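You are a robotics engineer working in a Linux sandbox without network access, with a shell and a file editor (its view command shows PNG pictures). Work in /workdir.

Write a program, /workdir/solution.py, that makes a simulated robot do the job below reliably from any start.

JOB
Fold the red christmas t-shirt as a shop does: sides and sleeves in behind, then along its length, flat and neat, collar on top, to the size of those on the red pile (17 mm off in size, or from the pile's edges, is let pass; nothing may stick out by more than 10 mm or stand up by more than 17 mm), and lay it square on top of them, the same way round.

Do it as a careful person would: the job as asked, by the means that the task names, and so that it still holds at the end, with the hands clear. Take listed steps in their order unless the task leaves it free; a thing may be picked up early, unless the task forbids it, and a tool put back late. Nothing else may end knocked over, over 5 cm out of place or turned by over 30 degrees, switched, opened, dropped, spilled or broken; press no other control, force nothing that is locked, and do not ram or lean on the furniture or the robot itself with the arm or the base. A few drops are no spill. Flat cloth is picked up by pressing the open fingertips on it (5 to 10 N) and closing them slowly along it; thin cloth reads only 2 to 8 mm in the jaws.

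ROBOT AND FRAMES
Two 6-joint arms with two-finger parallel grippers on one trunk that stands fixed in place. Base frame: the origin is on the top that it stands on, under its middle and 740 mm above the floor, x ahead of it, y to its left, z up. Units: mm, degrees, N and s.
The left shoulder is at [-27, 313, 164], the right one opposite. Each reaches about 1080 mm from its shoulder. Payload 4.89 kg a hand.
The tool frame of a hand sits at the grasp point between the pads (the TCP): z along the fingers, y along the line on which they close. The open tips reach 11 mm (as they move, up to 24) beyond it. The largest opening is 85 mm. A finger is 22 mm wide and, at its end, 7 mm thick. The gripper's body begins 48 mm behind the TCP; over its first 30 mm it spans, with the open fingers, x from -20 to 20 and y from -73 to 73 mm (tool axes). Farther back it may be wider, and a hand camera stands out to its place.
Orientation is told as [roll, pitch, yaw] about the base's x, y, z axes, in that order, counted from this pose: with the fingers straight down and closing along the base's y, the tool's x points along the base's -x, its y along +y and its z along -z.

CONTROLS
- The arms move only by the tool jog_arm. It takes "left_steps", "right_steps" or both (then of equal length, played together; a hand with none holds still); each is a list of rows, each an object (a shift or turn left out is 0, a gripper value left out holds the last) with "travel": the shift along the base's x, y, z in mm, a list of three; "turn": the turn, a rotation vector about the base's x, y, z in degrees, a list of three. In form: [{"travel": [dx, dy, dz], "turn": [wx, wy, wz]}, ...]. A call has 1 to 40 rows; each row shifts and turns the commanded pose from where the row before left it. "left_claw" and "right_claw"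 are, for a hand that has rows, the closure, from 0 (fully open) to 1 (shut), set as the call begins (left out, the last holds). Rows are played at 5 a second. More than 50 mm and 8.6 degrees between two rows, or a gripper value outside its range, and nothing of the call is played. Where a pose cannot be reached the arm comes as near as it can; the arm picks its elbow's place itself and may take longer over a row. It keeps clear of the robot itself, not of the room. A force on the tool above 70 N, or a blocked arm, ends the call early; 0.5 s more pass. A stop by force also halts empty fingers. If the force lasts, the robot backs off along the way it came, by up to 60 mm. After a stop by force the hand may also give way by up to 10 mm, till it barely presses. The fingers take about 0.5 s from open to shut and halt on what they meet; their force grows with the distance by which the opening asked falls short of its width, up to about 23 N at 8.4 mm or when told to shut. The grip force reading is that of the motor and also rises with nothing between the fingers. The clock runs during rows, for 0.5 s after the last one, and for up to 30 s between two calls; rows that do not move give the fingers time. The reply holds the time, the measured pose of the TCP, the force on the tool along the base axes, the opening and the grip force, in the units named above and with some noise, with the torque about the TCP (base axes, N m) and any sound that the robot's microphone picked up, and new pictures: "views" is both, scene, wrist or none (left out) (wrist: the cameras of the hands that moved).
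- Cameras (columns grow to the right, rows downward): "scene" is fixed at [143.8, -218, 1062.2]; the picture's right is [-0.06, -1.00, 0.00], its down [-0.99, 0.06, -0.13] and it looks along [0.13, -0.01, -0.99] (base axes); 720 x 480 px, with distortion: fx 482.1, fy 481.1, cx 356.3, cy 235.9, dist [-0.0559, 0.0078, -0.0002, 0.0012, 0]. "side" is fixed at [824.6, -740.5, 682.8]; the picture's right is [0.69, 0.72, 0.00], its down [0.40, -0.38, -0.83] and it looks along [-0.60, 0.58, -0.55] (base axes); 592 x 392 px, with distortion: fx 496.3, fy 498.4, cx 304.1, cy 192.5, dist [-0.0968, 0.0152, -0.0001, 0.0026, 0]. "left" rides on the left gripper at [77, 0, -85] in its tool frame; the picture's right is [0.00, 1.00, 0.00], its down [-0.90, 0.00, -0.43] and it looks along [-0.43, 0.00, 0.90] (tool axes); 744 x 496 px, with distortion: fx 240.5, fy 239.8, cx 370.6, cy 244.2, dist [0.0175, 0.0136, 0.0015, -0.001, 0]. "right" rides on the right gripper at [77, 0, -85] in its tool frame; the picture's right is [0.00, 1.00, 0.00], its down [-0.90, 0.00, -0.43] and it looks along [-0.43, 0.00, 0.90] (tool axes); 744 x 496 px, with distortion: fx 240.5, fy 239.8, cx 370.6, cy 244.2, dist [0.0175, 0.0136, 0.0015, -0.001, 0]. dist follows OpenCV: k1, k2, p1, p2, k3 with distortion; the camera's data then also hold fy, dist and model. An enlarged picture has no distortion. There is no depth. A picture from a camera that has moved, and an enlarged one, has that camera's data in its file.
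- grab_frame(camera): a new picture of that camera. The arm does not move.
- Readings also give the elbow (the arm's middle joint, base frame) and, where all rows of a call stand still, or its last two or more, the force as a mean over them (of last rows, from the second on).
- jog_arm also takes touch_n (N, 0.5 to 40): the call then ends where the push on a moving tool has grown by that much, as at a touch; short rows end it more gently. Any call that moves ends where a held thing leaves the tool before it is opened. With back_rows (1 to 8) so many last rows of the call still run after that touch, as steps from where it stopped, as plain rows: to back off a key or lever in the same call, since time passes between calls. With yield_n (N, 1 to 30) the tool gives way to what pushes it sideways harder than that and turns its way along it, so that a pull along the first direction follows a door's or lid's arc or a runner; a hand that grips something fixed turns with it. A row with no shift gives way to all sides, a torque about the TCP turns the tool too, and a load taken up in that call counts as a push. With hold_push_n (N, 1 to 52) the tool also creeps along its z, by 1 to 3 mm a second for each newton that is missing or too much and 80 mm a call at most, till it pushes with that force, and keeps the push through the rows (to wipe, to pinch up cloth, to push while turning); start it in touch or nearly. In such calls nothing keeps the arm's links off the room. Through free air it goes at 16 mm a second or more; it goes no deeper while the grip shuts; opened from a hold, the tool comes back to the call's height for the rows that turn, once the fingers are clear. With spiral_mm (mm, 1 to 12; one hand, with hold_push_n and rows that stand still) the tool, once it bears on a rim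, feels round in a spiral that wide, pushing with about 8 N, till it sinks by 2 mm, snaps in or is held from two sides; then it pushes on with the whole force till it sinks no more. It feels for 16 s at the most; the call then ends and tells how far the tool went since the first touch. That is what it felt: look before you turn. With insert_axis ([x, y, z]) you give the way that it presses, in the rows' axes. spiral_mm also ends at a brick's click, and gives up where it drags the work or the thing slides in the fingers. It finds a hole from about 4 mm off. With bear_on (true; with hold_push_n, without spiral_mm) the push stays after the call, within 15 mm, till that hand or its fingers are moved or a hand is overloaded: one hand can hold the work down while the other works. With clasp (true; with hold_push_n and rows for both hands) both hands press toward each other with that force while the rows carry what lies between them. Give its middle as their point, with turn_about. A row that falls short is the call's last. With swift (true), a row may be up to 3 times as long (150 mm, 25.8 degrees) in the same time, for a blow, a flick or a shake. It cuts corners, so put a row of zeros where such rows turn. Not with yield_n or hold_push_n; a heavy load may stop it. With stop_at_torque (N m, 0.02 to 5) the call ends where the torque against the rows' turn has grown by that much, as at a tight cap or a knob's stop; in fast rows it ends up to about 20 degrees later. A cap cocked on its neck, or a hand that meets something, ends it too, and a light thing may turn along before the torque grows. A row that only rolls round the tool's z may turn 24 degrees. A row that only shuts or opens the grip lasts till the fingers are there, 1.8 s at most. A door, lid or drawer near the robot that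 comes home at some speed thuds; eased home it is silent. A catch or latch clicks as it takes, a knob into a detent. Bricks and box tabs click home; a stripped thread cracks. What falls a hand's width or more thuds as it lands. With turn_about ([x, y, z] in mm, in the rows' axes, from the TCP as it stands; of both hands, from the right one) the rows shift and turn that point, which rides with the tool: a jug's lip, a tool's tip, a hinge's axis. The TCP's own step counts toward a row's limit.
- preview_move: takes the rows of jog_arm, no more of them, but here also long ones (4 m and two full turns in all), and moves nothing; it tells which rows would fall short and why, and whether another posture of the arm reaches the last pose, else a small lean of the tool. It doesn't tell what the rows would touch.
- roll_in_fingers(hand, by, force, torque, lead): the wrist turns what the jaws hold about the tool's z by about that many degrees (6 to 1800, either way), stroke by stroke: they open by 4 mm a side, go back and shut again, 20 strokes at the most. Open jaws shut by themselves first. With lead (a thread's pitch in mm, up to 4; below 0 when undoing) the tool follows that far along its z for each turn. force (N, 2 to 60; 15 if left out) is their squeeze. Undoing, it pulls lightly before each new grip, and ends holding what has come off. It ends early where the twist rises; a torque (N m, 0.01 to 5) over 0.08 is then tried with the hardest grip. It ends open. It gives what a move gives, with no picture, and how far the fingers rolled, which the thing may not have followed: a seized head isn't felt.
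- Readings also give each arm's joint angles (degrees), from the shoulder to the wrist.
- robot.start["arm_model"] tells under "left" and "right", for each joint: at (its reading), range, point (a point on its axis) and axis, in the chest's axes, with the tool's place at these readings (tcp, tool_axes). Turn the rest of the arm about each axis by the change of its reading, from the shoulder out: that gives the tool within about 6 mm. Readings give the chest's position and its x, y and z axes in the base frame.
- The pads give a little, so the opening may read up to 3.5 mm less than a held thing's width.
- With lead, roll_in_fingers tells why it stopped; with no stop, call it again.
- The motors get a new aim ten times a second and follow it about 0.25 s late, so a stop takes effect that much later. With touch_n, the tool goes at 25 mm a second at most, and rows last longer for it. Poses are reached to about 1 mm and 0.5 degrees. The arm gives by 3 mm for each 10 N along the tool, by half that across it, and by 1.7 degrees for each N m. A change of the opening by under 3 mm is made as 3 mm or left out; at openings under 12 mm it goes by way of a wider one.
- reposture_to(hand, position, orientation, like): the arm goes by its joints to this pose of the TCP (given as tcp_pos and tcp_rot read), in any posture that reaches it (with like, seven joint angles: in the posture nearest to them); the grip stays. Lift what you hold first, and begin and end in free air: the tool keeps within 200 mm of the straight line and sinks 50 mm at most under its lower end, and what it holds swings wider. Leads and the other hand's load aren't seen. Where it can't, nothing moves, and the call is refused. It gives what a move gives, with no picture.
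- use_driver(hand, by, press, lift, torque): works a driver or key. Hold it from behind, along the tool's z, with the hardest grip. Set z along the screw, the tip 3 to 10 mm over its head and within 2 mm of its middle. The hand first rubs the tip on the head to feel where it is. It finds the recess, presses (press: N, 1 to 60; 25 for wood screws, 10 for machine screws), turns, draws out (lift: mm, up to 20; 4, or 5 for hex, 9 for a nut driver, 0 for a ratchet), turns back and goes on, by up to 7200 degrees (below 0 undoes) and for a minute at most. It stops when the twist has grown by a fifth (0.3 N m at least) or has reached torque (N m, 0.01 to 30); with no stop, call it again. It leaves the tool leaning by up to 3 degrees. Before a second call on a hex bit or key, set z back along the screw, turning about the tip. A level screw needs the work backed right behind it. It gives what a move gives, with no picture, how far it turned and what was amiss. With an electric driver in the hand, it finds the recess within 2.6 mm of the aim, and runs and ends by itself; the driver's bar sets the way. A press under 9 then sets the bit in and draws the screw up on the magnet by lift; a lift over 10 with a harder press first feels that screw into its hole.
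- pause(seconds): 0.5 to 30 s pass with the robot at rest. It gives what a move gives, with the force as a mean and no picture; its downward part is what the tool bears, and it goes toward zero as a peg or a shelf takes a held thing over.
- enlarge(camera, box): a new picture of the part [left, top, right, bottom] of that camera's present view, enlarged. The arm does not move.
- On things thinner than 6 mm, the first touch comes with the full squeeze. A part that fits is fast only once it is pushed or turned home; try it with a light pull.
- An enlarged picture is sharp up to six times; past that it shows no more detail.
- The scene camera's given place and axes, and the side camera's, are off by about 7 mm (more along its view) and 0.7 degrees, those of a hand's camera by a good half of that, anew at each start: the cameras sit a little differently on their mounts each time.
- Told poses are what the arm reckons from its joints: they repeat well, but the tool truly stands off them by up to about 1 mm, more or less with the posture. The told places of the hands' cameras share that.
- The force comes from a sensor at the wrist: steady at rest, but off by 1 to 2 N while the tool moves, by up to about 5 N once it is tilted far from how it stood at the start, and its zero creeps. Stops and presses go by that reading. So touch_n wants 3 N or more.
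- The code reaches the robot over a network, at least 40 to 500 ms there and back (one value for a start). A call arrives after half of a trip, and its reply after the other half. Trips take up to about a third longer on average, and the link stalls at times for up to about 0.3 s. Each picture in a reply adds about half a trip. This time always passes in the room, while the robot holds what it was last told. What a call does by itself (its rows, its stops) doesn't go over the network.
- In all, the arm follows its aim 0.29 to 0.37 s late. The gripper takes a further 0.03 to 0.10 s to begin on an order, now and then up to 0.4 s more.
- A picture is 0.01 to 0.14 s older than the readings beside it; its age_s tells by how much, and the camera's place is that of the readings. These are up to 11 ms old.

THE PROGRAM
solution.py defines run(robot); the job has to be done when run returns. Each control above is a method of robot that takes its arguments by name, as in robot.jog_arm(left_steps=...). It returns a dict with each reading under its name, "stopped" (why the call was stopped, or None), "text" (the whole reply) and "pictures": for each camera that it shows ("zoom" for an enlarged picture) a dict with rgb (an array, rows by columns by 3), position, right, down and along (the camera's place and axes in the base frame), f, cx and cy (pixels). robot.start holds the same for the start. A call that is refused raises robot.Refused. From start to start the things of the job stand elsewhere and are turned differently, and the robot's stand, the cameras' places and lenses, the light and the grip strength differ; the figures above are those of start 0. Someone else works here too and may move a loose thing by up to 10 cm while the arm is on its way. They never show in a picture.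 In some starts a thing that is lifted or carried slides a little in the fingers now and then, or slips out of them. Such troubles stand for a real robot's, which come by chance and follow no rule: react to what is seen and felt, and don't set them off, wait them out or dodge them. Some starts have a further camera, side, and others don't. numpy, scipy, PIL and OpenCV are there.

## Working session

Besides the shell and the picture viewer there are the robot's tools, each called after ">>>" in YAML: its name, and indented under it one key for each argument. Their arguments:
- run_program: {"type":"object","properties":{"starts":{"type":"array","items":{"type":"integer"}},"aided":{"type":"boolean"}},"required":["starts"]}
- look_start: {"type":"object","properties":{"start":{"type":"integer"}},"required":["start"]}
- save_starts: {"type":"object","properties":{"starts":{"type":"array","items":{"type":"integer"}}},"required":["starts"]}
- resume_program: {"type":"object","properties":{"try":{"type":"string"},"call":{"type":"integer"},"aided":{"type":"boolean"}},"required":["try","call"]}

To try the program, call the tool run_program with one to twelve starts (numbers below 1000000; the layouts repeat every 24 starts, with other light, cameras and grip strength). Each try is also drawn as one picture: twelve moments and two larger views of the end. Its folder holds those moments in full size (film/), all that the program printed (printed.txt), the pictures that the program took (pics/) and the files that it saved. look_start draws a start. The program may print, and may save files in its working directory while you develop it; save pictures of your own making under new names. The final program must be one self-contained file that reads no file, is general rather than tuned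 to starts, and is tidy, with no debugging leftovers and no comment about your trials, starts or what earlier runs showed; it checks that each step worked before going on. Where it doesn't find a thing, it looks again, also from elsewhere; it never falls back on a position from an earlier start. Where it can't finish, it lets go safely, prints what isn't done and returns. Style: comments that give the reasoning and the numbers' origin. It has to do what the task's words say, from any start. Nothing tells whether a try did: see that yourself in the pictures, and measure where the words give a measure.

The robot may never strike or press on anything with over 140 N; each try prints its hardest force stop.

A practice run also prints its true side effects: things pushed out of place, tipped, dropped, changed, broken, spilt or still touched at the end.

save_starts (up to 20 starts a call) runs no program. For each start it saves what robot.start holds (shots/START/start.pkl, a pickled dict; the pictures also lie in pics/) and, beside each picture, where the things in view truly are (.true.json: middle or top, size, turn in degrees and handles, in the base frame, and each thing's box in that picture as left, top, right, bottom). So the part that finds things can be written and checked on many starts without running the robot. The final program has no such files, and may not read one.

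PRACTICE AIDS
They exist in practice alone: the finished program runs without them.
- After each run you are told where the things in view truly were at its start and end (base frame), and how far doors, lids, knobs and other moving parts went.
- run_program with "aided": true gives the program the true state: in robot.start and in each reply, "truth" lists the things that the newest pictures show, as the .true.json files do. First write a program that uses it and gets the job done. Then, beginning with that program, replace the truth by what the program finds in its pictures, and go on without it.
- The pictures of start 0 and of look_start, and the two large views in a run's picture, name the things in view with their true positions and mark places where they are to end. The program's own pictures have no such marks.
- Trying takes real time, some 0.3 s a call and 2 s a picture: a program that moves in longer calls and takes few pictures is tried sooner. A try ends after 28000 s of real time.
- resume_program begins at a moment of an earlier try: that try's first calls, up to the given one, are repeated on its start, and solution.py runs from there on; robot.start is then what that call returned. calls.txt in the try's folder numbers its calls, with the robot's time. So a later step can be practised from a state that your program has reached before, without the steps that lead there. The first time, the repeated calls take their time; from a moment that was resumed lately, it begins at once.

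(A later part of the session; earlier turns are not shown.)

```bash
cd /workdir; cat src/c_move.py
```

```text
# ---------------------------------------------------------------------------
# Moving the arms
# ---------------------------------------------------------------------------

OPEN = 85.0                     # the largest opening
CLEAR = 90.0                    # fingertips this high pass over any heap of one shirt
Choice = namedtuple("Choice", "cost way hands gap")


def parked(hand, yaw=0.0):
    """Out of the way: ahead of the arm's own base and above all cloth, and so
    far out that its shoulder is swung away from the table's middle."""
    return at((340, 1.35 * BASES[hand, 1]), 260, yaw, give=IDLE)


def lowest(pose, gap):
    """The z of a pose at which its fingers touch the table. A leaning fingertip
    (22 mm wide) touches with its corner, and open fingers are shorter than
    shut ones by about gap^2 / 900."""
    sideways, lengthways = np.abs(heading(pose[3] + np.array([0, 90])) @ np.radians(pose[4:6]))
    return 11 * sideways + (gap / 2 + 5) * lengthways - gap ** 2 / 900


class Arms:
    """Both arms, with the poses and openings that were last asked of them."""

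    def __init__(self, robot):
        self.robot, self.reply = robot, robot.start
        self.poses, self.gaps, self.holding = np.zeros((2, 6)), [OPEN, OPEN], []
        self.walls, self.pile = [], None        # what to keep off, once it has been seen
        self.read_back()

    def reading(self, hand, name):
        return np.asarray(self.reply[HANDS[hand] + "_" + name], float)

    def time(self):
        return self.reply["time_s"] - self.robot.start["time_s"]

    def leeway(self):
        """By how many mm the limits on a fold are eased. They lie some mm inside
        the job's own; after two whole tries, a near miss is rather kept than undone."""
        return max(self.time() - 900, 0) / 200

    def read_back(self):
        """Take the measured poses for the commanded ones."""
        for hand in (0, 1):
            turn = Rotation.from_euler("xyz", self.reading(hand, "tcp_rot"), degrees=True)
            back = turn.apply(UP)
            lean = unit(back[:2]) * np.degrees(np.arccos(min(back[2], 1)))
            yaw = (Rotation.from_rotvec([*across(lean), 0], degrees=True).inv() * turn).as_rotvec(degrees=True)[2]
            yaw = self.poses[hand, 3] + wrap(yaw - self.poses[hand, 3])
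            self.poses[hand] = np.r_[self.reading(hand, "tcp_pos") - TIP * back, yaw, lean]

    def here(self, hand, shift=(0, 0, 0), give=HOLDING):
        return np.r_[self.poses[hand] + np.r_[shift, 0, 0, 0], give]

    @staticmethod
    def rows(poses, step, turn_step):
        """Both hands' rows from the first pair of poses through the others."""
        rows, frames = [[], []], [tcp_frame(p) for p in poses[0]]
        for start, end in zip(poses, poses[1:]):
            change = end - start
            turn = np.abs(change[:, 3]) + length(change[:, 4:])
            count = int(np.ceil(max((length(change[:, :3]) + 0.45 * turn).max() / step, turn.max() / turn_step) - 0.001))
            for k in range(1, count + 1):
                for hand in (0, 1):
                    place, rot = tcp_frame(start[hand] + change[hand] * k / count)
                    rows[hand].append({"travel": (place - frames[hand][0]).tolist(),
                                       "turn": (rot * frames[hand][1].inv()).as_rotvec(degrees=True).tolist()})
                    frames[hand] = place, rot
        return rows

    def in_reach(self, poses):
        """Whether the robot's own check passes the way from here too."""
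        for coarse in (1, 1.5, 2, 3, 5):
            left, right = self.rows([self.poses, *poses], 45 * coarse, 10 * coarse)
            if len(left) <= 40:
                break
        text = self.robot.preview_move(left_steps=left, right_steps=right)["text"] if left else ""
        if "fall short" in text: log("    preview", len(left), text[:350])  # DEV
        return "fall short" not in text

    def plan(self, tracks):
        """A free way from here through {hand: waypoints}, and its cost. A hand
        without a track steps aside if it is empty and in the way."""
        count = len(next(iter(tracks.values())))
        way = []
        for hand in (0, 1):
            aside = HOLDING if hand in self.holding or self.poses[hand, 2] < CLEAR - 5 else (150, 150, 0, 90, 30, 30)
            way.append([self.here(hand, give=np.zeros(6))]
                       + list(tracks.get(hand, [self.here(hand, give=aside)] * count)))
        # The balls are only a likeness: where the robot objects, more room is left.
        for margin in (14, 26, 40):
            poses, cost, room = make_room(np.stack(way, 1), self.gaps, self.walls, False, margin)
            if room < 0:
                break
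            if self.in_reach(poses[1:]):
                return poses[1:], cost
        raise Trouble("there is no free way")

    def play(self, poses, step=45, gaps=(), rest=0, mend=True, **options):
        """Go through pairs of poses, by at most `step` mm a row, with new
        openings {hand: gap}; then stand still for `rest` rows."""
        for hand in gaps:
            self.gaps[hand] = gaps[hand]
        rows = [some + [{}] * max(rest, not some) for some in self.rows([self.poses, *poses], step, 8)]
        self.poses, short, poses = poses[-1].copy(), False, np.array(poses)
        for k in range(0, len(rows[0]), 40):
            for hand, name in enumerate(HANDS):
                options.update({name + "_steps": rows[hand][k:k + 40], name + "_claw": 1 - self.gaps[hand] / OPEN})
            self.reply = self.robot.jog_arm(**options)
            trace_reply(self)  # DEV
            short |= "out of reach" in self.reply["text"]
            if self.reply["stopped"]:
                self.read_back()
                if "touch_n" in options:
                    return
                if "left the tool" in self.reply["stopped"] and not self.holding:
                    # Cloth that clung to an empty finger has dropped off, as it should.
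                    nearest = np.argmin(length(poses[..., :3] - self.poses[:, :3]).sum(1))
                    return self.play(poses[nearest:], step, rest=rest)
                raise Trouble("a move ended early: %s" % self.reply["stopped"])
        if short:
            # Falling short on the way does no harm if the hands get there in the end.
            self.read_back()
            off = np.abs(self.poses - poses[-1]).max()
            log("short", self.poses - poses[-1])  # DEV
            if off > (25 if mend else 5):
                raise Trouble("a place is out of reach")
            if off > 2 and mend:
                self.play(poses[-1:], mend=False)

    def move(self, tracks, **options):
        self.play(self.plan(tracks)[0], **options)

    def shift(self, shifts, **options):
        """Short straight moves: {hand: [dx, dy, dz]}."""
        self.move({hand: [self.here(hand, shift)] for hand, shift in shifts.items()}, **options)

    def way_to(self, goals):
        """Poses by which empty hands go up, over and through {hand: waypoints};
        where that way is barred, they go higher or by their parking places."""
        rise = {h: self.here(h, (0, 0, max(0, CLEAR - self.poses[h, 2])), ALOFT) for h in goals}
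        tries = []
        for detour in (0, 1, 2):
            tracks = {}
            for h, goal in goals.items():
                via = [np.r_[rise[h][:6] + (goal[0] - rise[h])[:6] * t, PASSING] for t in (1 / 3, 2 / 3)]
                for point in via:
                    point[2], point[8] = max(point[2], CLEAR + 20) + 120 * (detour == 1), 0
                    if detour == 2:
                        point[:3] = parked(h)[:3]
                tracks[h] = [rise[h], *via, *goal]
            try:
                tries.append(self.plan(tracks))
            except Trouble:
                continue
            if tries[-1][1] < 20:
                break
        if not tries:
            raise Trouble("there is no free way")
        return min(tries, key=lambda found: found[1])[0]

    def park(self, hands):
        self.play(self.way_to({h: [parked(h, np.clip(self.poses[h, 3], -100, 100))] for h in hands}))

    def unflip(self, hand):
        """An elbow that is not where arm_shape has it tells that the arm has slipped into another
        posture, in which straight ways soon end. It goes back by its joints, high in the air."""
        elbow = arm_shape(hand, self.poses[hand], OPEN)[0][BALL_LINK == "elbow"][-1]
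        if length(elbow - self.reading(hand, "elbow")) > 30:
            high = self.poses.copy()
            high[hand, 2] = max(high[hand, 2], 250)
            self.play([high])
            with contextlib.suppress(self.robot.Refused):
                self.reply = self.robot.reposture_to(hand=HANDS[hand], position=[380, 0.6 * BASES[hand, 1], 330], orientation=[0, 0, 0],
                                                     like=self.robot.start[HANDS[hand] + "_joint angles"])
            self.poses[hand, 3] = 0
            self.read_back()

    def choices(self, way, gap, orders=None, loaded=False, margin=14.0, leaning="out"):
        """Share out the tracks of a way [n, 1 or 2, 12] among the hands. The
        jaws close alike at yaws half a turn apart, so those are tried too.
        Gives each Choice that can be bent to be free, the least strained first."""
        way, choices = np.array(way), []
        for order in orders or ([(0, 1), (1, 0)] if way.shape[1] == 2 else [(0,), (1,)]):
            if len(order) == 2 and (way[:, order[1], 1] - way[:, order[0], 1]).max() > 150:
                continue            # the arms would cross
            turned = []
            for k, hand in enumerate(order):
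                options = [way[:, k] + np.eye(12)[3] * 180 * n for n in range(-3, 4)]
                turned.append([t for t in options if arm_shape(hand, t[:, :6], gap)[1][:, 2].min() > -70])
            for tracks in itertools.product(*turned):
                pairs = np.array([[self.here(h) if h in self.holding else parked(h) for h in (0, 1)]] * len(way))
                pairs[:, order] = np.stack(tracks, 1)
                pairs[..., :6], cost, room = make_room(pairs, [gap, gap], self.walls, loaded, margin, leaning)
                if room >= 5:
                    cost += sum(abs(pairs[0, h, 3] - self.poses[h, 3]) for h in order) / 200
                    choices.append(Choice(cost, pairs, list(order), gap))
        return sorted(choices, key=lambda choice: choice.cost)

    def choose(self, way, gap, orders=None):
        for choice in self.choices(way, gap, orders):
            log("choice", choice.cost, choice.hands)  # DEV
            return choice
        raise Trouble("the hands can't reach there")

    def approach(self, choice):
        """Poses by which the hands come to the choice's first waypoints."""
        first, hands = choice.way[0], choice.hands
        goals = {h: [np.r_[first[h, :2], max(CLEAR, first[h, 2] + 60), first[h, 3:6], ALOFT], first[h]] for h in hands}
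        for other in {0, 1} - set(hands) - set(self.holding):
            goals[other] = [first[other]] * 2
        for hand in hands:
            self.gaps[hand] = choice.gap
        return self.way_to(goals)

    def press(self, choice, thickness=0.0, force=7.5):
        """Press the fingertips on the cloth at the choice's first waypoints."""
        hands, gap = choice.hands, choice.gap
        *over, last = self.approach(choice)

        def down_to(z):
            target = last.copy()
            for h in hands:
                target[h, 2] += z + thickness + lowest(last[h], gap)
            return target

        def pushes():
            return np.array([self.reading(h, "wrist_force")[2] for h in hands]) - zero

        # The sensor's zero shifts with the lean, which matters to a light press.
        way, zero = [*over, down_to(30), down_to(8), down_to(0)], 0
        if force < 5:
            self.play(way[:-2], rest=1)
            way, zero = way[-2:], pushes()
        self.play(way)
        # The arm gives 0.3 mm a newton. Loose cloth gives more and a leaning
        # finger may jam, so each step tells how long the next has to be.
        # Fingers that splay may hide the push, so they go no deeper than 12 N would take.
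        stiffness, floor = np.full(len(hands), 3.3), down_to(-thickness - 3.6)[hands, 2]
        for _ in range(12):
            before, depth_left = pushes(), self.poses[hands, 2] - floor
            good = ((before > 0.67 * force) | (depth_left < 0.3)) & (before < 1.5 * force)
            if good.all():
                return
            longest = np.minimum(np.where(before > 2.5, 1.6, 3), depth_left)
            step = np.where(good, 0, np.clip((force - before) / stiffness, -3, longest))
            target = self.poses.copy()
            target[hands, 2] -= step
            with contextlib.suppress(Trouble):      # a stop by force backs off by itself
                self.play([target])
            stiffness = np.clip(np.abs(pushes() - before) / (np.abs(step) + 0.01), 0.8, 20)

    def sweep(self, hands, gap, inward):
        """Shut the pressed jaws in short steps, while the hands follow so that
        one finger stands still and the other sweeps the cloth `inward` against it."""
        start = self.poses.copy()
        for opening in np.r_[np.arange(gap - 11, 14, -11), 0]:
            target = start.copy()
            target[hands, :3] += np.r_[inward * (gap - max(opening, 10)) / 2, (gap ** 2 - opening ** 2) / 900]
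            self.play([target], gaps={h: opening for h in hands}, rest=3 * (opening == 0))
        self.holding += hands

    def pinch(self, choice, outward, thickness=0.0, force=7.5):
        """Press and close; `outward` points from each hold to the cloth's edge."""
        hands, gap = choice.hands, choice.gap
        self.press(choice, thickness, force)
        target = self.poses.copy()
        target[hands, 2] += [lowest(target[h], 0) - lowest(target[h], gap) for h in hands]
        self.play([target], gaps={h: 0 for h in hands}, rest=3)
        self.holding += hands
        if not self.holds():
            self.release(30 * outward, gap, hands, 20)
            raise Missed("the fingers did not catch the cloth")

    def holds(self, least=0.8):
        # Empty jaws read 0; this cloth reads 1.5 mm or more.
        return all(self.reading(h, "finger_gap") > least for h in self.holding)

    def check_hold(self, least=0.8):
        if not self.holds(least):
            raise Trouble("the cloth has slipped from a hand")

    def follow(self, way, **options):
        """Carry the cloth through pairs of waypoints."""
        self.move(dict(enumerate(zip(*way))), **options)
        self.check_hold()

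    def stretch(self, most):
        """Draw the hands apart till the cloth is taut. Gives their distance."""
        apart = self.poses[0, :2] - self.poses[1, :2]
        shift = np.r_[unit(apart) * (most - length(apart)) / 2, 0]
        self.shift({0: shift, 1: -shift}, step=8, touch_n=3)
        self.read_back()
        self.check_hold()
        log("span", length(self.poses[0, :2] - self.poses[1, :2]))  # DEV
        return length(self.poses[0, :2] - self.poses[1, :2])

    def stroke(self, hand, shift):
        """As much of a low stroke as leaves the pile alone. The leading
        finger's corner stands 20 mm farther from the hand's middle than its pad."""
        shares = np.linspace(0, 1, 11)
        room = self.pile.distance(self.poses[hand, :2] + np.outer(shares, shift))
        free = (room >= min(self.gaps[hand] / 2 + 20, room[0])) | (room[0] < 0)
        return np.max(shares * free.cumprod()) * shift

    def release(self, wipe=None, gap=30.0, hands=None, rise=0.0):
        """Open a little, and rise clear. The edge that was held stands between
        the jaws; a low stroke of each hand by `wipe` lays it down first."""
        hands = list(self.holding if hands is None else hands)
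        self.holding = [h for h in self.holding if h not in hands]
        if hands:
            self.play([self.poses], gaps={h: gap for h in hands})
            strokes = {h: (0, 0) if wipe is None else self.stroke(h, wipe) for h in hands}
            self.move({h: [self.here(h, (*strokes[h], rise)), self.here(h, (*strokes[h], 50), ALOFT)] for h in hands}, step=14)

    def set_down(self, place):
        """After trouble: lower whatever is still held at a place, let go and rise."""
        self.read_back()
        holding = [h for h in self.holding if self.reading(h, "finger_gap") > 0.5]
        if holding and self.poses[holding, 2].max() > CLEAR:
            if len(self.holding) == 1 and self.poses[1 - holding[0], 2] > CLEAR:
                with contextlib.suppress(Trouble):
                    self.park([1 - holding[0]])
            shift = place - self.poses[holding, :2].mean(0)
            for tracks in ({h: [self.here(h, (0, 0, max(0, 450 - self.poses[h, 2])), ALOFT),
                                self.here(h, (*shift, max(0, 450 - self.poses[h, 2])), ALOFT),
                                self.here(h, (*shift, CLEAR - self.poses[h, 2]), ALOFT)] for h in holding},
                           {h: [self.here(h, (0, 0, CLEAR - self.poses[h, 2]), PASSING)] for h in holding}):
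                with contextlib.suppress(Trouble):
                    self.move(tracks)
                    break
        with contextlib.suppress(Trouble):
            self.release(hands=[h for h in (0, 1) if h in self.holding or self.poses[h, 2] < CLEAR - 5])
        for hand in (0, 1):
            with contextlib.suppress(Trouble):
                self.unflip(hand)
```

```bash
cd /workdir; cat src/f_spread.py
```

```text
# ---------------------------------------------------------------------------
# Spreading the shirt: flat, face down, its hem towards the pile's side
# ---------------------------------------------------------------------------

SIDES = np.array([[-1, 1], [1, 1]])


def both(places, z, yaws, lean=(0, 0), give=HOLDING):
    """Waypoints for two hands."""
    return np.array([at(place, height, yaw, lean, give)
                     for place, height, yaw in zip(places, np.broadcast_to(z, 2), np.broadcast_to(yaws, 2))])


def spanning(middle, direction, span):
    """Two places `span` apart, the second in that direction (degrees) from the first."""
    return middle + np.outer((-0.5, 0.5), span * heading(direction))


class Spreader:
    """A heap is opened in steps. Held up by a tip, its lowest point is the far
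    end of a diagonal. Laid out by that, it shows a sleeve; laid out by both
    sleeves, its hem; and laid out by the corners of its hem, it lies flat."""

    def __init__(self, table):
        self.table, self.arms = table, table.arms
        self.layout, self.tries = None, 0
        # After a lay towards the robot the cloth is bunched up till x = flat_from,
        # and `span` is how far apart the hands had held it.
        self.flat_from, self.span = -np.inf, 0

    def spread(self, place, chest=None):
        """Gives the sight of the shirt as it lies ready for folding. It lies
        near `place`, or folded on the pile with its chest at `chest`."""
        table, arms, failures, by_hem = self.table, self.arms, 0, 0
        self.layout = self.find_layout()
        for _ in range(25):
            if failures > 6 or arms.time() > GIVE_UP_AFTER:
                break
            try:
                if chest is not None:
                    top, chest = chest, None
                    place = self.take_from_pile(top)
                sight = table.shirt(place)
                sight.fit((self.flat_from, table.end), sight.guesses())
                on_table = sight.frame(*PATTERN.T)[:, 0] < table.end - 12
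                trunk = on_table & ((PATTERN[:, 1] < 220) | (np.abs(PATTERN[:, 0]) < 105))
                flat = self.flat_from < 0 and sight.agreement(on_table) > 0.55
                log("ready?", sight.agreement(trunk), sight.agreement(on_table), sight.frame.origin, float(angle(sight.frame.axis)), sight.print_shows(sight.frame))  # DEV
                if flat and sight.agreement(trunk) > 0.7 and self.lies_right(sight):
                    return sight
                hem = self.flat_hem(sight) if flat else sight.hem(self.flat_from, self.flat_from > 0 and not arms.holding)
                sleeve, tips = self.other_sleeve(sight), self.tips(sight)
                log("spread", sight.agreement(slice(None)), flat, hem is not None, sleeve is not None, arms.holding)  # DEV
                self.flat_from = -np.inf
                if sleeve and hem is None:
                    place, by_hem = self.lay_by_sleeves(*sleeve), 0
                # Where laying it by the hem leads nowhere, that edge is folded over or is no hem.
                elif hem is not None and failures < 3 and by_hem < 2 + flat:
                    arms.release(gap=25)
                    place = self.lay_by_hem(sight, hem, flat, 4 * failures)
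                    by_hem += 0.4 if sight.agreement(trunk) > 0.75 else 1
                else:
                    arms.release(gap=25)
                    place, by_hem = self.lay_by_tail(tips), 0
                failures = 0
            except Unseen:
                arms.release(gap=25)
                chest = table.pile(0, 50)
            except Trouble as why:
                print("Trying again:", why)
                log("TROUBLE", why, traceback.extract_tb(why.__traceback__)[1:][-4:])  # DEV
                failures, self.flat_from = failures + 1, -np.inf
                place = place if isinstance(why, Missed) else table.resting_place()
                arms.set_down(place)
        raise Trouble("the shirt does not come to lie flat")

    def lies_right(self, sight):
        frame = sight.frame
        return (not sight.print_shows(frame) and frame.axis[1] * self.table.side > 0.9
                and length(frame.origin - self.layout.origin) < 70)

    @staticmethod
    def flat_hem(sight):
        """The hem's corners; one that hangs over the table's edge is taken from the pattern."""
        tips = [sight.farthest(sight.frame(*unit(local - (0, 200))) - sight.frame.origin, sight.frame(*local), 50)
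                for local in SIDES * HEM_CORNER]
        return np.array([tip[0] if tip else sight.frame(*local) for tip, local in zip(tips, SIDES * HEM_CORNER)])

    def other_sleeve(self, sight):
        """The tip of the sleeve that no hand holds, after a lay by a diagonal; or None."""
        if not self.arms.holding:
            return None
        apex = sight.farthest(np.array([1.0, 0]), sight.middle, 400)
        tips = [sight.corner(local) for local in SIDES * SLEEVE_TIP
                if sight.agreement(slice(None)) > 0.2 and sight.frame(*local)[0] > self.flat_from]
        tips = [tip for tip in tips if tip and tip[0][0] > apex[0][0] - 60]
        # No two places but the ends of a diagonal are over 495 mm apart.
        return max(tips, key=lambda tip: tip[0][0]) if tips else apex if self.span > 495 else None

    def tips(self, sight):
        """Tips to hang the shirt from, the most promising first."""
        tips = [tip for tip in sight.tips() if self.table.can_pinch(tip[0] + 12 * tip[1])]
        if self.flat_from > 0:
            # What hung lowest between the hands is a corner that neither held.
            apex = sight.farthest(np.array([1.0, 0]), sight.middle, 400)
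            flat = [sight.corner(local) for local in SIDES * HEM_CORNER if sight.frame(*local)[0] > self.flat_from]
            return [tip for tip in flat + [apex] if tip and self.table.can_pinch(tip[0] + 12 * tip[1])][:1] + tips

        # From the collar both hem corners hang equally low and would be caught
        # together; of a heap's two ends, the blunter is less likely the collar.
        def bluntness(tip):
            return (filled(sight.outline) & (length(MAP - tip[0]) < 45)).sum()

        tips = sorted(tips[:2], key=bluntness, reverse=True) + tips[2:4]
        self.tries += 1     # after a try that led nowhere, another tip comes first
        return [tips[k] for k in np.roll(np.arange(len(tips)), 1 - self.tries)]

    def take_from_pile(self, chest):
        """Open the shirt that lies on the pile. A light, narrow pinch takes only its upper half."""
        pile = self.table.pile
        tips = [(chest + u * pile.right + w * pile.axis, -pile.axis) for u, w in ((-48, 20), (48, 20), (0, -20), (0, -90))]
        return self.lay_by_tail(tips, self.table.top + 16, 26, 4.0)

    def lay_by_tail(self, tips, surface=0.0, gap=40, force=7.5):
        """Hang the shirt from one tip, trail it over the table, and take its tail too."""
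        table, arms = self.table, self.arms
        holder, outwards = int(table.side < 0), table.place(0, 1)
        x, out = min(380, table.end - 100, table.wall - 180), table.border + 120
        for tip, inward in tips:
            with contextlib.suppress(Trouble):
                choice = arms.choose([[at(tip + 12 * inward, surface + z, closing(inward), give=give)]
                                      for z, give in ((0, TIPPING), (130, ALOFT))], gap, [(holder,)])
                log("tip", tip, inward)  # DEV
                arms.pinch(choice, -inward, 2, force)
                break
        else:
            raise Missed("no tip of the shirt can be caught")
        yaw = 90 if arms.poses[holder, 3] > 0 else -90

        def find_tail():
            arms.check_hold()
            sight = table.sight(table.look(table.place(x - 30, out + 40), 280, 1 - holder))
            if sight: snap("tail", sight.view, 3, table.place(x, out + 100), 200)  # DEV
            # Nearer to the holding hand the cloth is in the air.
            return sight and sight.farthest(-outwards, table.place(x, out + 30), 200)

        # The shirt's longest diagonal is 525 mm; held elsewhere or still folded, it hangs
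        # shorter. The tail is dragged a little, so that corners of different reach come apart.
        for share, lift in ((1.0, 130 + 5 * surface), (0.68, 0)):
            arms.move({holder: [arms.here(holder, (0, 0, lift), ALOFT)] + [
                at(table.place(x, out + share * far), share * z, yaw, give=ALOFT)
                for far, z in ((0, 540), (20, 490), (120, 400), (250, 320), (380, 260))]})
            tail = find_tail()
            if tail:
                break
            arms.park([1 - holder])
        for bite in (7, 13, 18):
            if not tail or not table.can_pinch(tail[0] + bite * tail[1]):
                raise Trouble("the shirt's tail is not to be seen")
            tip, inward = tail
            log("tail", tip, inward)  # DEV
            with contextlib.suppress(Missed):
                arms.pinch(arms.choose([[at(tip + bite * inward, 0, closing(inward), give=PINCHING)]], 32, [(1 - holder,)]), -inward)
                break
            tail = find_tail()
        else:
            raise Trouble("the shirt's tail can't be caught")
        # Below a diagonal, the other sleeve hangs 312 mm deep.
        self.span = self.hang([arms.here(h, (0, 0, 100 * (h != holder)), ALOFT) for h in (0, 1)])
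        place = self.lay_towards_robot(self.span, 312 if self.span > 470 else 270)
        # That sleeve now lies farthest from the robot, and nearer to the hem's corner
        # than to the first sleeve. The hand on that one keeps its hold for now.
        red = MAP[table.view(None).red(CLOTH_Z)]
        red = red[(np.abs(red[:, 1] - place[1]) < 230) & (red[:, 0] < table.end + 20) & (table.pile.distance(red) > 40)]
        apex = red[red[:, 0] > red[:, 0].max() - 25].mean(0) if len(red) else place
        log("apex", apex, arms.poses[:, :2])  # DEV
        arms.release(gap=25, hands=[int(np.argmin(length(arms.poses[:, :2] - apex)))])
        return place

    def lay_by_sleeves(self, tip, inward):
        """One hand holds a sleeve already; the other takes this tip."""
        table, arms = self.table, self.arms
        for bite in (12, 20, 28):
            grasp = np.minimum(tip + bite * inward, (table.reach, np.inf))
            if not table.can_pinch(grasp):
                continue
            with contextlib.suppress(Missed):
                arms.pinch(arms.choose([[at(grasp, 0, closing(inward), give=TIPPING)]], 36, [(1 - arms.holding[0],)]), -inward)
                break
        else:
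            raise Missed("the sleeve can't be caught")
        span = self.hang([arms.here(h, (*(0.1 * (arms.poses[1 - h, :2] - arms.poses[h, :2])), 150), ALOFT) for h in (0, 1)])
        place = self.lay_towards_robot(span, SLEEVE_TIP[1] + 8)
        arms.release(gap=25)
        return place

    def hang(self, lifted):
        """Lift the shirt between the hands and draw it taut. Gives their distance."""
        table, arms = self.table, self.arms
        middle = table.place(min(400, table.wall - 130), table.border + 215)
        places = spanning(middle, -90, max(length(arms.poses[0, :3] - arms.poses[1, :3]) - 15, 250))
        arms.follow([lifted, both(places, 380, np.floor(arms.poses[:, 3] / 180) * 180 + 90, give=ALOFT)])
        return arms.stretch(540)

    def lay_towards_robot(self, span, depth):
        """Draw the shirt, which hangs `depth` below the hands, over the table
        so that its lower edge lies flat."""
        table, arms = self.table, self.arms
        out, yaws, span = table.border + 215, arms.poses[:, 3], span - 12
        far, last_span = min(table.end - 48, table.wall - 110, 510), min(span - 50, 300)
        # The outer hand has to keep 205 mm from the base of its arm.
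        beside = max(BASES[0, 1] - (out + last_span / 2), 0)
        near = max(BASES[0, 0] + np.sqrt(max(205 ** 2 - beside ** 2, 0)), 185) + 15
        # Trailing cloth sags so that each mm of height costs about 0.68 mm of
        # its length. The hands stop pulling where its edge has come to `far`.
        last_z = np.clip((depth - (far - near)) / 0.68, 45, 260)
        way = [both(spanning(table.place(x, out), -90, apart), z, yaws, give=ALOFT)
               for x, z, apart in ((far + 30, 370, span), (far + 30, 310, span),
                                   ((far + near) / 2, (310 + last_z) / 2, span - 10),
                                   (near, last_z, min(span - 30, 380)), (near - 15, 22, last_span))]
        arms.follow(way)
        self.flat_from = near + 10
        log("laid", float(near), float(far), float(last_z))  # DEV
        return table.place((far + near) / 2 - 30, out)

    def find_layout(self):
        """Where the shirt shall lie: its hem beside the pile, and both the hem's corners in reach."""
        table = self.table
        x = min(table.end - 178, table.wall - 280, 330)
        # The collar has to touch down at x = 320 or more to pass the nearest arm's base.
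        collar = max(min(x + 80, table.reach - 165), x + 45, 320)
        layout = Frame(table.place(x, max(table.border + 32, -110)), table.place(collar - x, 455))
        log("layouts", layout.origin, layout.axis)  # DEV
        return layout

    def lay_by_hem(self, sight, hem, flat, deeper):
        """Hang the shirt from its hem and draw it over the table, face down if that can be told."""
        # A shallow bite keeps the flap that stands up between the jaws short.
        table, arms, gap, bite = self.table, self.arms, 28, 8 + deeper
        frame = sight.frame if flat else Frame(hem.mean(0), across(hem[1] - hem[0]))
        grasps = hem + bite * frame.axis + np.outer((13, -13), frame.right)
        grasps[:, 0] = np.minimum(grasps[:, 0], table.end - 20)
        grasps += np.outer(np.clip(34 - table.pile.distance(grasps), 0, 25), 1.3 * frame.axis)
        if not table.can_pinch(grasps):
            raise Trouble("the hem lies too near the pile")
        held = bite + gap / 2
        middle, direction = grasps.mean(0), angle(grasps[1] - grasps[0])
        span = min(length(grasps[1] - grasps[0]), 2 * HEM_CORNER[0] - 26)
        goal, axis = self.layout.origin, self.layout.axis
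        # The collar touches down 470 mm from the hem's place and is then drawn a little.
        top, yaw = goal + 490 * axis, closing(frame.axis)
        lifted = middle + 100 * frame.axis

        def rising(turn):
            return [both(grasps, 0, yaw, give=PINCHING),
                    both(spanning(middle + 50 * frame.axis, direction, span - 20), 150, yaw, give=ALOFT)] + [
                both(spanning(lifted + t * (top - lifted), direction + share * turn, span - 20), z, yaw + share * turn, give=ALOFT)
                for t, share, z in ((0.1, 0.25, 400), (0.3, 0.6, 450), (0.65, 0.9, 450))]

        def laying(direction, span, yaws):
            # The hem's edge ends `held` beyond the fingertips.
            return [both(spanning(goal + (held + far) * axis, direction, span), z, yaws, -lean * axis, give)
                    for far, z, lean, give in ((465, 440, 25, ALOFT), (465, 395, 25, ALOFT), (340, 340, 25, ALOFT),
                                               (170, 190, 20, ALOFT), (50, 50, 12, ALOFT), (0, 8, 7, HOLDING))]

        # Drawn with its trunk trailing as it now lies, the shirt keeps its upper
        # face up; after half a turn more it shows the other. Till it lies flat
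        # the print may be covered, and a much easier way is then preferred.
        keep = wrap(angle(axis) - angle(frame.axis))
        worth = (1000 if flat else 10) * (1 if sight.print_shows(frame) else -1)
        choices = []
        for turn, bonus in ((keep, -worth), (keep - 180, worth), (keep + 180, worth)):
            # The arm on the working side ends at the nearer corner, or the arms would cross.
            order = (0, 1) if (heading(direction + turn)[0] > 0) == (table.side > 0) else (1, 0)
            try:
                if abs(turn) < (215 if flat else 150):
                    choice = arms.choose(rising(turn) + laying(direction + turn, span, yaw + turn), gap, [order])
                    choices.append((choice.cost - bonus, turn, choice))
            except Trouble:
                continue
        if not choices:
            raise Trouble("the hem is out of reach")
        _, turn, choice = min(choices, key=lambda c: c[0])
        log("hem", float(keep), float(turn), worth, choice.hands, goal, axis)  # DEV

        def spanned(way, span):
            way = way.copy()
            way[..., :2] = way[..., :2].mean(1, keepdims=True) + unit(way[..., :2] - way[:, ::-1, :2]) * span / 2
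            return way

        arms.pinch(choice, -frame.axis)
        arms.follow([*choice.way[1:5], *spanned(choice.way[5:6], span - 20)])
        span = arms.stretch(2 * HEM_CORNER[0]) - 8
        arms.follow(spanned(choice.way[6:], span), step=35)
        arms.release(-(held + 20) * axis, 25)
        return goal + 210 * axis
```

```bash
cd /workdir; cat src/g_fold.py; cat build.sh xb.sh dry.sh x1.py; cat rep.sh
```

```text
# ---------------------------------------------------------------------------
# Folding
# ---------------------------------------------------------------------------

def edge(sight, frame, side, rows):
    """How far from the frame's middle line the outline runs on one side (+1 or -1), at some w."""
    u, w = frame.local(sight.outline).T
    return np.array([np.max(side * u[np.abs(w - row) < 4], initial=0) for row in rows])


def fold_in(sight, frame, side, rows, expected):
    """How far from the frame's middle line a fold shows between two rows. A
    sleeve may lie across it, so the inner part of the outline counts."""
    if sight is None:
        return expected
    u, w = frame.local(sight.outline).T
    fold = (sight.seen & (side * sight.normals @ frame.right > 0.85) & (np.abs(side * u - expected) < 36)
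            & (w > rows[0]) & (w < rows[1]))
    log("   fold_in", side, int(fold.sum()), side * u[fold][::2])  # DEV
    return np.percentile(np.r_[side * u[fold], [expected] * int(fold.sum() < 3)], 35)


def ends(outline, columns):
    """The least and the greatest w of an outline, at some u."""
    u, w = outline.T
    crossings = [w[np.abs(u - column) < 6] for column in columns]
    if min(map(len, crossings)) < 2:
        raise Trouble("the shirt has an odd shape")
    return np.array([(some.min(), some.max()) for some in crossings]).T


def straight(rows, values):
    """The straight line through most of the values, as a function of w."""
    slope, offset = stats.theilslopes(values, rows, method="joint")[:2]
    return lambda w: offset + slope * np.asarray(w, float)


def pulled(frame, side, rows, pulls):
    """The frame after its middle line was drawn to one side by `pulls` at two rows."""
    first, second = frame(side * pulls, rows)
    axis = unit(second - first)
    return Frame(first - rows[0] * axis, axis)


def drag(arms, choice, thickness, force):
    """Press on the cloth at the choice's first waypoints and take it along to its last."""
    arms.press(choice, thickness, force)
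    last = choice.way[-1].copy()
    for h in choice.hands:
        last[h, 2] = arms.poses[h, 2] + lowest(last[h], choice.gap) - lowest(arms.poses[h], choice.gap)
    try:
        arms.move({h: [last[h]] for h in choice.hands}, step=16)
    finally:
        arms.shift({h: (0, 0, 50) for h in choice.hands})


def slide(arms, frame, goal, u, rows):
    """Press the fingertips on two places of the cloth and draw it from one frame to another."""
    yaw, turn = closing(frame.axis), wrap(angle(goal.axis) - angle(frame.axis))
    log("slide", (goal(u, rows) - frame(u, rows)).ravel(), np.array(u, float))  # DEV
    drag(arms, arms.choose([both(frame(u, rows), 0, yaw, give=SLIDING),
                            both(goal(u, rows), 0, yaw + turn, give=SLIDING)], 22), 1, 6.0)
    return goal


def persist(step, *args):
    """Repeat a step, each time with a deeper bite, while the fingers miss the cloth."""
    for deeper in (0, 4, 8):
        try:
            return step(*args, deeper)
        except Missed as why:
            print("Trying again:", why)
            log("TROUBLE", why, traceback.extract_tb(why.__traceback__)[1:][-4:])  # DEV
    raise Trouble("the cloth can't be caught")


# A side is held at the hem's corner and on the sleeve's upper edge, 26 mm beyond
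# the trunk's width: the rest of the sleeve then hangs down outside and comes to
# lie on the flap, short of the fold.
SIDE_HOLDS = np.array([[HEM_CORNER[0] - 11, 10.0], [188.0, 355.5]])
SIDE_ROWS, SIDE_GAP = SIDE_HOLDS[:, 1], 30.0
END_ZONES = ((12, 90), (330, 405))      # the rows by which a fold is judged for each of those holds
SLIDE_ROWS = np.array([60.0, 335.0])
SHORT = np.array([20.0, 17.0])          # a flap first stops this far short of its line, and is then trimmed by sight


class Folder:
    """Folds the shirt that lies face down. The table is too narrow for both
    its sides to be in reach at once, so it is slid to and fro."""

    def __init__(self, table, sight):
        self.table, self.arms, self.sight, self.frame = table, table.arms, sight, sight.frame
        self.far = int(np.sign(sight.frame.right[0]))

    def fold_sides(self):
        """The far side comes first: hanging over the table's edge, it would
        draw the shirt after it. Gives the frame of the strip that is left."""
        width = self.table.pile.size[0] - 1
        self.slide_in()
        # Once let go, a fold eases outwards by 3 mm; more if the shirt is
        # then drawn along by its flap, or if it lies over the other sleeve.
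        eases = np.array([7, 9] if self.elbow_room(self.frame) < 174 else [3, 3])
        persist(self.fold_side, self.far, width / 2 - eases, None)
        self.look_again(-self.far)
        self.slide_out()
        first = self.far_fold()
        log("first", first, eases)  # DEV
        if np.abs(first - width / 2).max() > 23 + 2 * self.arms.leeway():
            raise Trouble("the first fold lies too far from its line")
        persist(self.fold_side, -self.far, width - first - (2, 10), first)
        return self.frame

    def far_fold(self):
        return np.array([np.percentile(edge(self.sight, self.frame, self.far, np.arange(*zone, 8.0)), 70)
                         for zone in END_ZONES])

    def look_again(self, side):
        """Find the shirt near where it is expected, by one half of its trunk."""
        expected = self.frame
        self.sight = sight = self.table.shirt(expected(side * 30, 215), 340)
        half = (PATTERN[:, 0] * side > -60) & (PATTERN[:, 1] < 220)
        sight.fit((-np.inf, self.table.end), [expected])
        if sight.agreement(half) < 0.3:
            sight.fit((-np.inf, self.table.end), [expected] + [
                guess for guess in sight.guesses() if guess.axis @ expected.axis > 0.9
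                and length(guess.origin - expected.origin) < 150])
        if sight.agreement(half) < 0.3:
            raise Trouble("the shirt does not lie flat any more")
        self.frame = sight.frame
        log("half", sight.frame.local(expected.origin), float(wrap(angle(sight.frame.axis) - angle(expected.axis))), edge(sight, sight.frame, -side, np.arange(10, 400, 32)))  # DEV

    def slide_in(self):
        """Draw the flat shirt towards the robot, while its far side is out of reach."""
        for slack in (8, 20, 20):
            beyond = self.frame(self.far * SIDE_HOLDS[:, 0], SIDE_ROWS)[:, 0] - self.table.reach
            if beyond.max() < slack:
                return
            goal = pulled(self.frame, -self.far, SIDE_ROWS, np.maximum(beyond + 8, 0))
            self.frame = slide(self.arms, self.frame, goal, -self.far * 40, SLIDE_ROWS)
            self.look_again(self.far)

    def elbow_room(self, frame):
        """How well a hand reaches the near sleeve of a shirt that lies there. It has to lean by
        20 degrees at 165 mm from its base; by more straight ahead of it, or beside the robot."""
        hold = frame(*(SIDE_HOLDS[1] * (-self.far, 1)))
        return (length(hold - self.table.place(*BASES[0, :2]))
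                - 0.3 * max(abs(hold[1]) - 360, 0) - 0.35 * max(170 - hold[0], 0))

    def roomier(self, frame):
        """The nearest frame in which the near sleeve is in easy reach: farther out,
        then nearer to the pile. The far fold stays on the table, or its flap would fall open."""
        table, rows = self.table, np.array([0.0, 410.0])
        now, most = frame(0, rows), min(table.end - 90, table.wall - 135)
        for x in np.r_[np.arange(now[1, 0] - 40, most, 10), most]:
            xs = np.minimum(np.maximum((x, x + 40), now[:, 0]), most)
            frame = Frame((xs[0], now[0, 1]), table.place(xs[1] - xs[0], rows[1]))
            if self.elbow_room(frame) > 200:
                break
        for _ in range(8):
            nearer = Frame(frame(0, -5), frame.axis)
            if self.elbow_room(frame) > 200 or table.pile.distance(nearer(-self.far * np.arange(-90, 161, 10.0), 0)).min() < 30:
                break
            frame = nearer
        return frame

    def slide_out(self):
        """Draw the half-folded shirt away from the robot, till its near side is in reach."""
        for enough, least in ((180, 10), (160, 22), (160, 22)):
            frame, goal = self.frame, self.roomier(self.frame)
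            if self.elbow_room(frame) > enough or self.elbow_room(goal) < self.elbow_room(frame) + least:
                return
            u = np.minimum(self.table.reach - 8 - goal(0, SLIDE_ROWS)[:, 0], 60)
            self.frame = slide(self.arms, frame, goal, self.far * u, SLIDE_ROWS)
            self.look_again(-self.far)

    def side_way(self, frame, side, u, lines, deeper=0):
        """The best Choice for turning a side over from holds at u, and the frame afterwards."""
        # Closing drags the cloth outwards by most of the inner finger's way.
        goal, choices = pulled(frame, side, SIDE_ROWS, np.array([11.0, 8.0])), []
        # A hand can lean only across its jaws' line, so near its base the
        # jaws on the sleeve are twisted from across the shirt towards its length.
        for twist in (0, 25, 45, 60, 75):
            jaws, rows = heading(np.array([0.0, -twist])), SIDE_ROWS - (0, deeper + twist / 9)
            held_u, held_w = (np.c_[u, rows] - SIDE_GAP / 2 * jaws).T
            # Twisted jaws roll the fold farther in, by about 0.45 mm a degree.
            yaw, line = closing(frame(side * jaws[:, 0], jaws[:, 1]) - frame.origin), lines + SHORT + (0, 0.45 * twist)
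            flap = held_u - line
            way = [both(frame(side * u, rows), 0, yaw, give=PINCHING), both(frame(side * (u + 4), held_w), 14, yaw)]
            # The flap rolls over in a low arc, drawn 6 mm longer to keep it smooth.
            way += [both(goal(side * (line + out * flap), held_w + (0, 6)), z + up * np.minimum(0.8 * flap, 75), yaw)
                    for out, z, up in ((1, 14, 0), (0.5, 10, 0.7), (-0.1, 10, 1), (-0.7, 14, 0.5), (-1, 22, 0))]
            choices += [choice._replace(cost=choice.cost + twist / 15) for choice in self.arms.choices(way, SIDE_GAP)]
            if any(choice.cost < 4 + twist / 15 for choice in choices):
                break
        return min(choices, key=lambda choice: choice.cost, default=None), goal

    def fold_side(self, side, lines, opposite, deeper):
        """Turn one side over, so that the fold's outside comes to u = lines;
        `opposite` is where the other side's fold runs, if there is one."""
        if deeper:
            self.look_again(side)
        arms, sight, frame = self.arms, self.sight, self.frame
        u = np.array([np.median(edge(sight, frame, side, row + np.array([-6, 2, 10]))) for row in SIDE_ROWS]) - 11
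        u = np.minimum(u - (deeper, 0), (np.inf, SIDE_HOLDS[1, 0]))
        u -= np.maximum(frame(side * u, SIDE_ROWS)[:, 0] - (self.table.end - 20), 0)
        if np.any(u < lines + 30):
            raise Trouble("a side of the shirt does not lie flat")
        for nearer in (0, 12, 24):
            choice, goal = self.side_way(frame, side, u - (0, nearer), lines, deeper)
            if choice:
                break
        else:
            raise Trouble("a side of the shirt is out of reach")
        log("side", side, int(choice.cost), np.array(lines), u, nearer, goal.origin, float(angle(goal.axis)), choice.way[0, :, :6])  # DEV
        arms.pinch(choice, side * frame.right)
        arms.follow(choice.way[1:], step=25, rest=1)
        # The flap has stopped short. Each hand's camera shows how far the fold
        # has still to roll; the hand goes twice as far.
        shifts = {}
        for k, hand in enumerate(choice.hands):
            near = self.table.sight(self.table.view(hand), 8.0, goal(0, SIDE_ROWS[k]))
            # Where the fingers hide it, it has come nearer to them than expected.
            ahead = fold_in(near, goal, side, END_ZONES[k], lines[k] + SHORT[k] - 7) - lines[k]
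            log("trim", k, float(ahead))  # DEV
            if opposite is not None and k == 0:
                # At the hem the other fold shows too, and tells how far the whole shirt has slid.
                ahead += (fold_in(near, goal, -side, END_ZONES[k], opposite[k]) - opposite[k]) / 2
                log("trim+", float(ahead))  # DEV
            shifts[hand] = (*(-side * np.clip(2 * ahead, 0, 80) * goal.right), -9)
        arms.shift(shifts, step=14)
        arms.release()
        self.frame = goal

    def fold_length(self, frame, deeper):
        """Lay the hem on the shoulders. Gives the frame of the packet (at its
        fold, towards the collar), and the outline of its collar's end in that frame."""
        table, arms, gap, bite = self.table, self.arms, 34, 12 + deeper
        sight = table.shirt(frame(0, 215), 300, 6.0)
        # Cloth that hangs over the table's edge would slip off once the strip is drawn along.
        w = frame.local(sight.outline)[:, 1]
        beyond = np.array([sight.outline[half, 0].max(initial=0) for half in (w < 200, w > 200)]) - table.end
        log("beyond", beyond)  # DEV
        if beyond.max() > 4:
            goal = pulled(frame, -self.far, SLIDE_ROWS, np.clip(beyond + 15, 15, 45))
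            frame = slide(arms, frame, goal, -self.far * 30, SLIDE_ROWS - (0, 45))
            sight = table.shirt(frame(0, 215), 300, 6.0)
        snap_sight(sight)  # DEV
        side_zoom(arms, "strip", frame(0, 290), 150)  # DEV
        box = Box(sight.outline, frame.axis)
        frame, rows = Frame(box(0, -box.size[1] / 2), box.axis), np.arange(14, 390, 8.0)
        left, right = (edge(sight, frame, side, rows) for side in (-1, 1))
        log("strip", box.size, left[::4], right[::4], ends(frame.local(sight.outline), (-78, 78)))  # DEV
        # A strip that is a little bent needs a wider box than the packet will.
        if abs(box.size[0] - table.pile.size[0] - 7) > 17 + 2 * arms.leeway() or abs(box.size[1] - NECK[1]) > 40:
            raise Trouble("the sides are not folded to the pile's width")
        # The strip may be a little bent; the collar's half gives the packet its line.
        hem_middle = frame(np.median((right - left)[:5]) / 2, 0)
        frame = pulled(frame, 1, rows[[0, -1]], straight(rows[22:], (right - left)[22:] / 2)(rows[[0, -1]]))
        columns = np.array([-68.0, 68.0])
        grasps = frame.local(hem_middle)[0] + columns
        model = frame.local(sight.outline)
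        held, shoulders = ends(model, grasps)[0] + bite + gap / 2, ends(model, (-70, 70))[1].min()
        # The hem's edge unrolls 29 mm beyond the fingers. It has to end 12 to 28 mm
        # short of the shoulders, for a pinch there to catch both halves; within
        # that, the fold goes where the packet gets the pile's length in the end.
        landing = 2 * (model[:, 1].max() - table.pile.size[1] - 16) - held.mean()
        landing = np.clip(landing, shoulders - 29 - 28, shoulders - 29 - 12)
        line = (held.mean() + landing) / 2
        flap = line - held
        # Drawn towards the pile's side, the collar comes away from the arm's base.
        # The first 25 mm of that only take up slack.
        pull = min(table.side * frame(0, shoulders)[1] - 235, table.side * frame(0, line)[1] - table.border - 55)
        pull = max(pull + 25, gap / 2 + 8)
        low, yaw = table.top + 30 if pull > 40 else 25, closing(frame.axis)

        def arc(goal, points):
            return [both(goal(1.03 * columns, line + out * flap), z, yaw) for out, z in points]

        goal, descent = Frame(frame(0, -pull), frame.axis), ((0.8, 65), (1, 20))
        choice = arms.choose([both(frame(grasps, held - gap / 2), 0, yaw, give=PINCHING),
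                              both(frame(grasps, held - gap / 2 + 4), low, yaw)]
                             + arc(goal, ((-1 + 0.002 * low, low), (-0.4, 115), (0.3, 115), *descent)), gap)
        arms.pinch(choice, -frame.axis, 2)
        arms.follow(choice.way[1:-2], step=30, rest=1)
        # Half way over, a hand's camera shows where the pull has left the collar.
        last, part, best = choice.way[-2:].copy(), model[:, 1] > shoulders - 90, 0.45
        for hand in (int(table.side < 0), int(table.side > 0)):
            collar = table.sight(table.view(hand), 6.0, goal(0, 370))
            found, share = collar.find(model, part, goal) if collar else (goal, 0)
            if collar: snap("arc", collar.view, 6.0, goal(0, 300), 200, [goal(*model.T)], [(p, (0, 255, 0)) for p in found(*model[part].T)])  # DEV
            log("arc", pull, landing, shoulders, share, goal.local(found(0, 400)), float(wrap(angle(found.axis) - angle(goal.axis))))  # DEV
            if share > best:
                best, better = share, found
            if best > 0.7:
                break
        if best > 0.45:
            last[..., :2], goal = better(*np.moveaxis(goal.local(last[..., :2]), -1, 0)), better
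        arms.follow(last, step=30)
        arms.release(50 * goal.axis)
        return Frame(goal(0, line), goal.axis), model - (0, line)
cd /workdir/src; for f in a_head.py b_arm.py c_move.py d_see.py dev.py par.py e_table.py f_spread.py g_fold.py g_stack.py h_job.py z_dev.py; do cat $f; echo; echo; done > ../solution.py
cd /workdir/src; for f in a_head.py b_arm.py c_move.py d_see.py dev.py par.py e_table.py f_spread.py g_fold.py g_stack.py h_job.py ../x_head.py ../$1; do cat $f; echo; echo; done > ../solution.py; python3 -m py_compile ../solution.py
for k in "$@"; do echo $k; done | OMP_NUM_THREADS=1 xargs -P2 -I{} python3 t2.py {} 2>&1 | grep -E "^(    . carry|[0-9]+ t|EXC|Trou|  File|[A-Za-z]+Error)" | cut -c1-400
def exp(arms,table):
    arms.shift({1:(0,0,50)})
    try: Inspection(table)
    except Snagged as s:
        log('snagged',s.hand); strip_off(table,s.hand); log('after',table.snagged(0),table.snagged(1)); pic(table,'end')
r=$1; shift; for k in "$@"; do echo "== $k"; grep -E "^(${PAT:-strip|packet|behind|inspect|TRUTH|nudge|TROUBLE|EXC})" runs/${r}_start$k/log.txt | sed -E 's/^(strip [^]]*\]).*/\1/; s/^(packet [^]]*\] [^]]*\] [^]]*\]).*/\1/; s/ pile err.*//; s/^(TROUBLE.{50}).*/\1/' | cut -c1-150; done
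```

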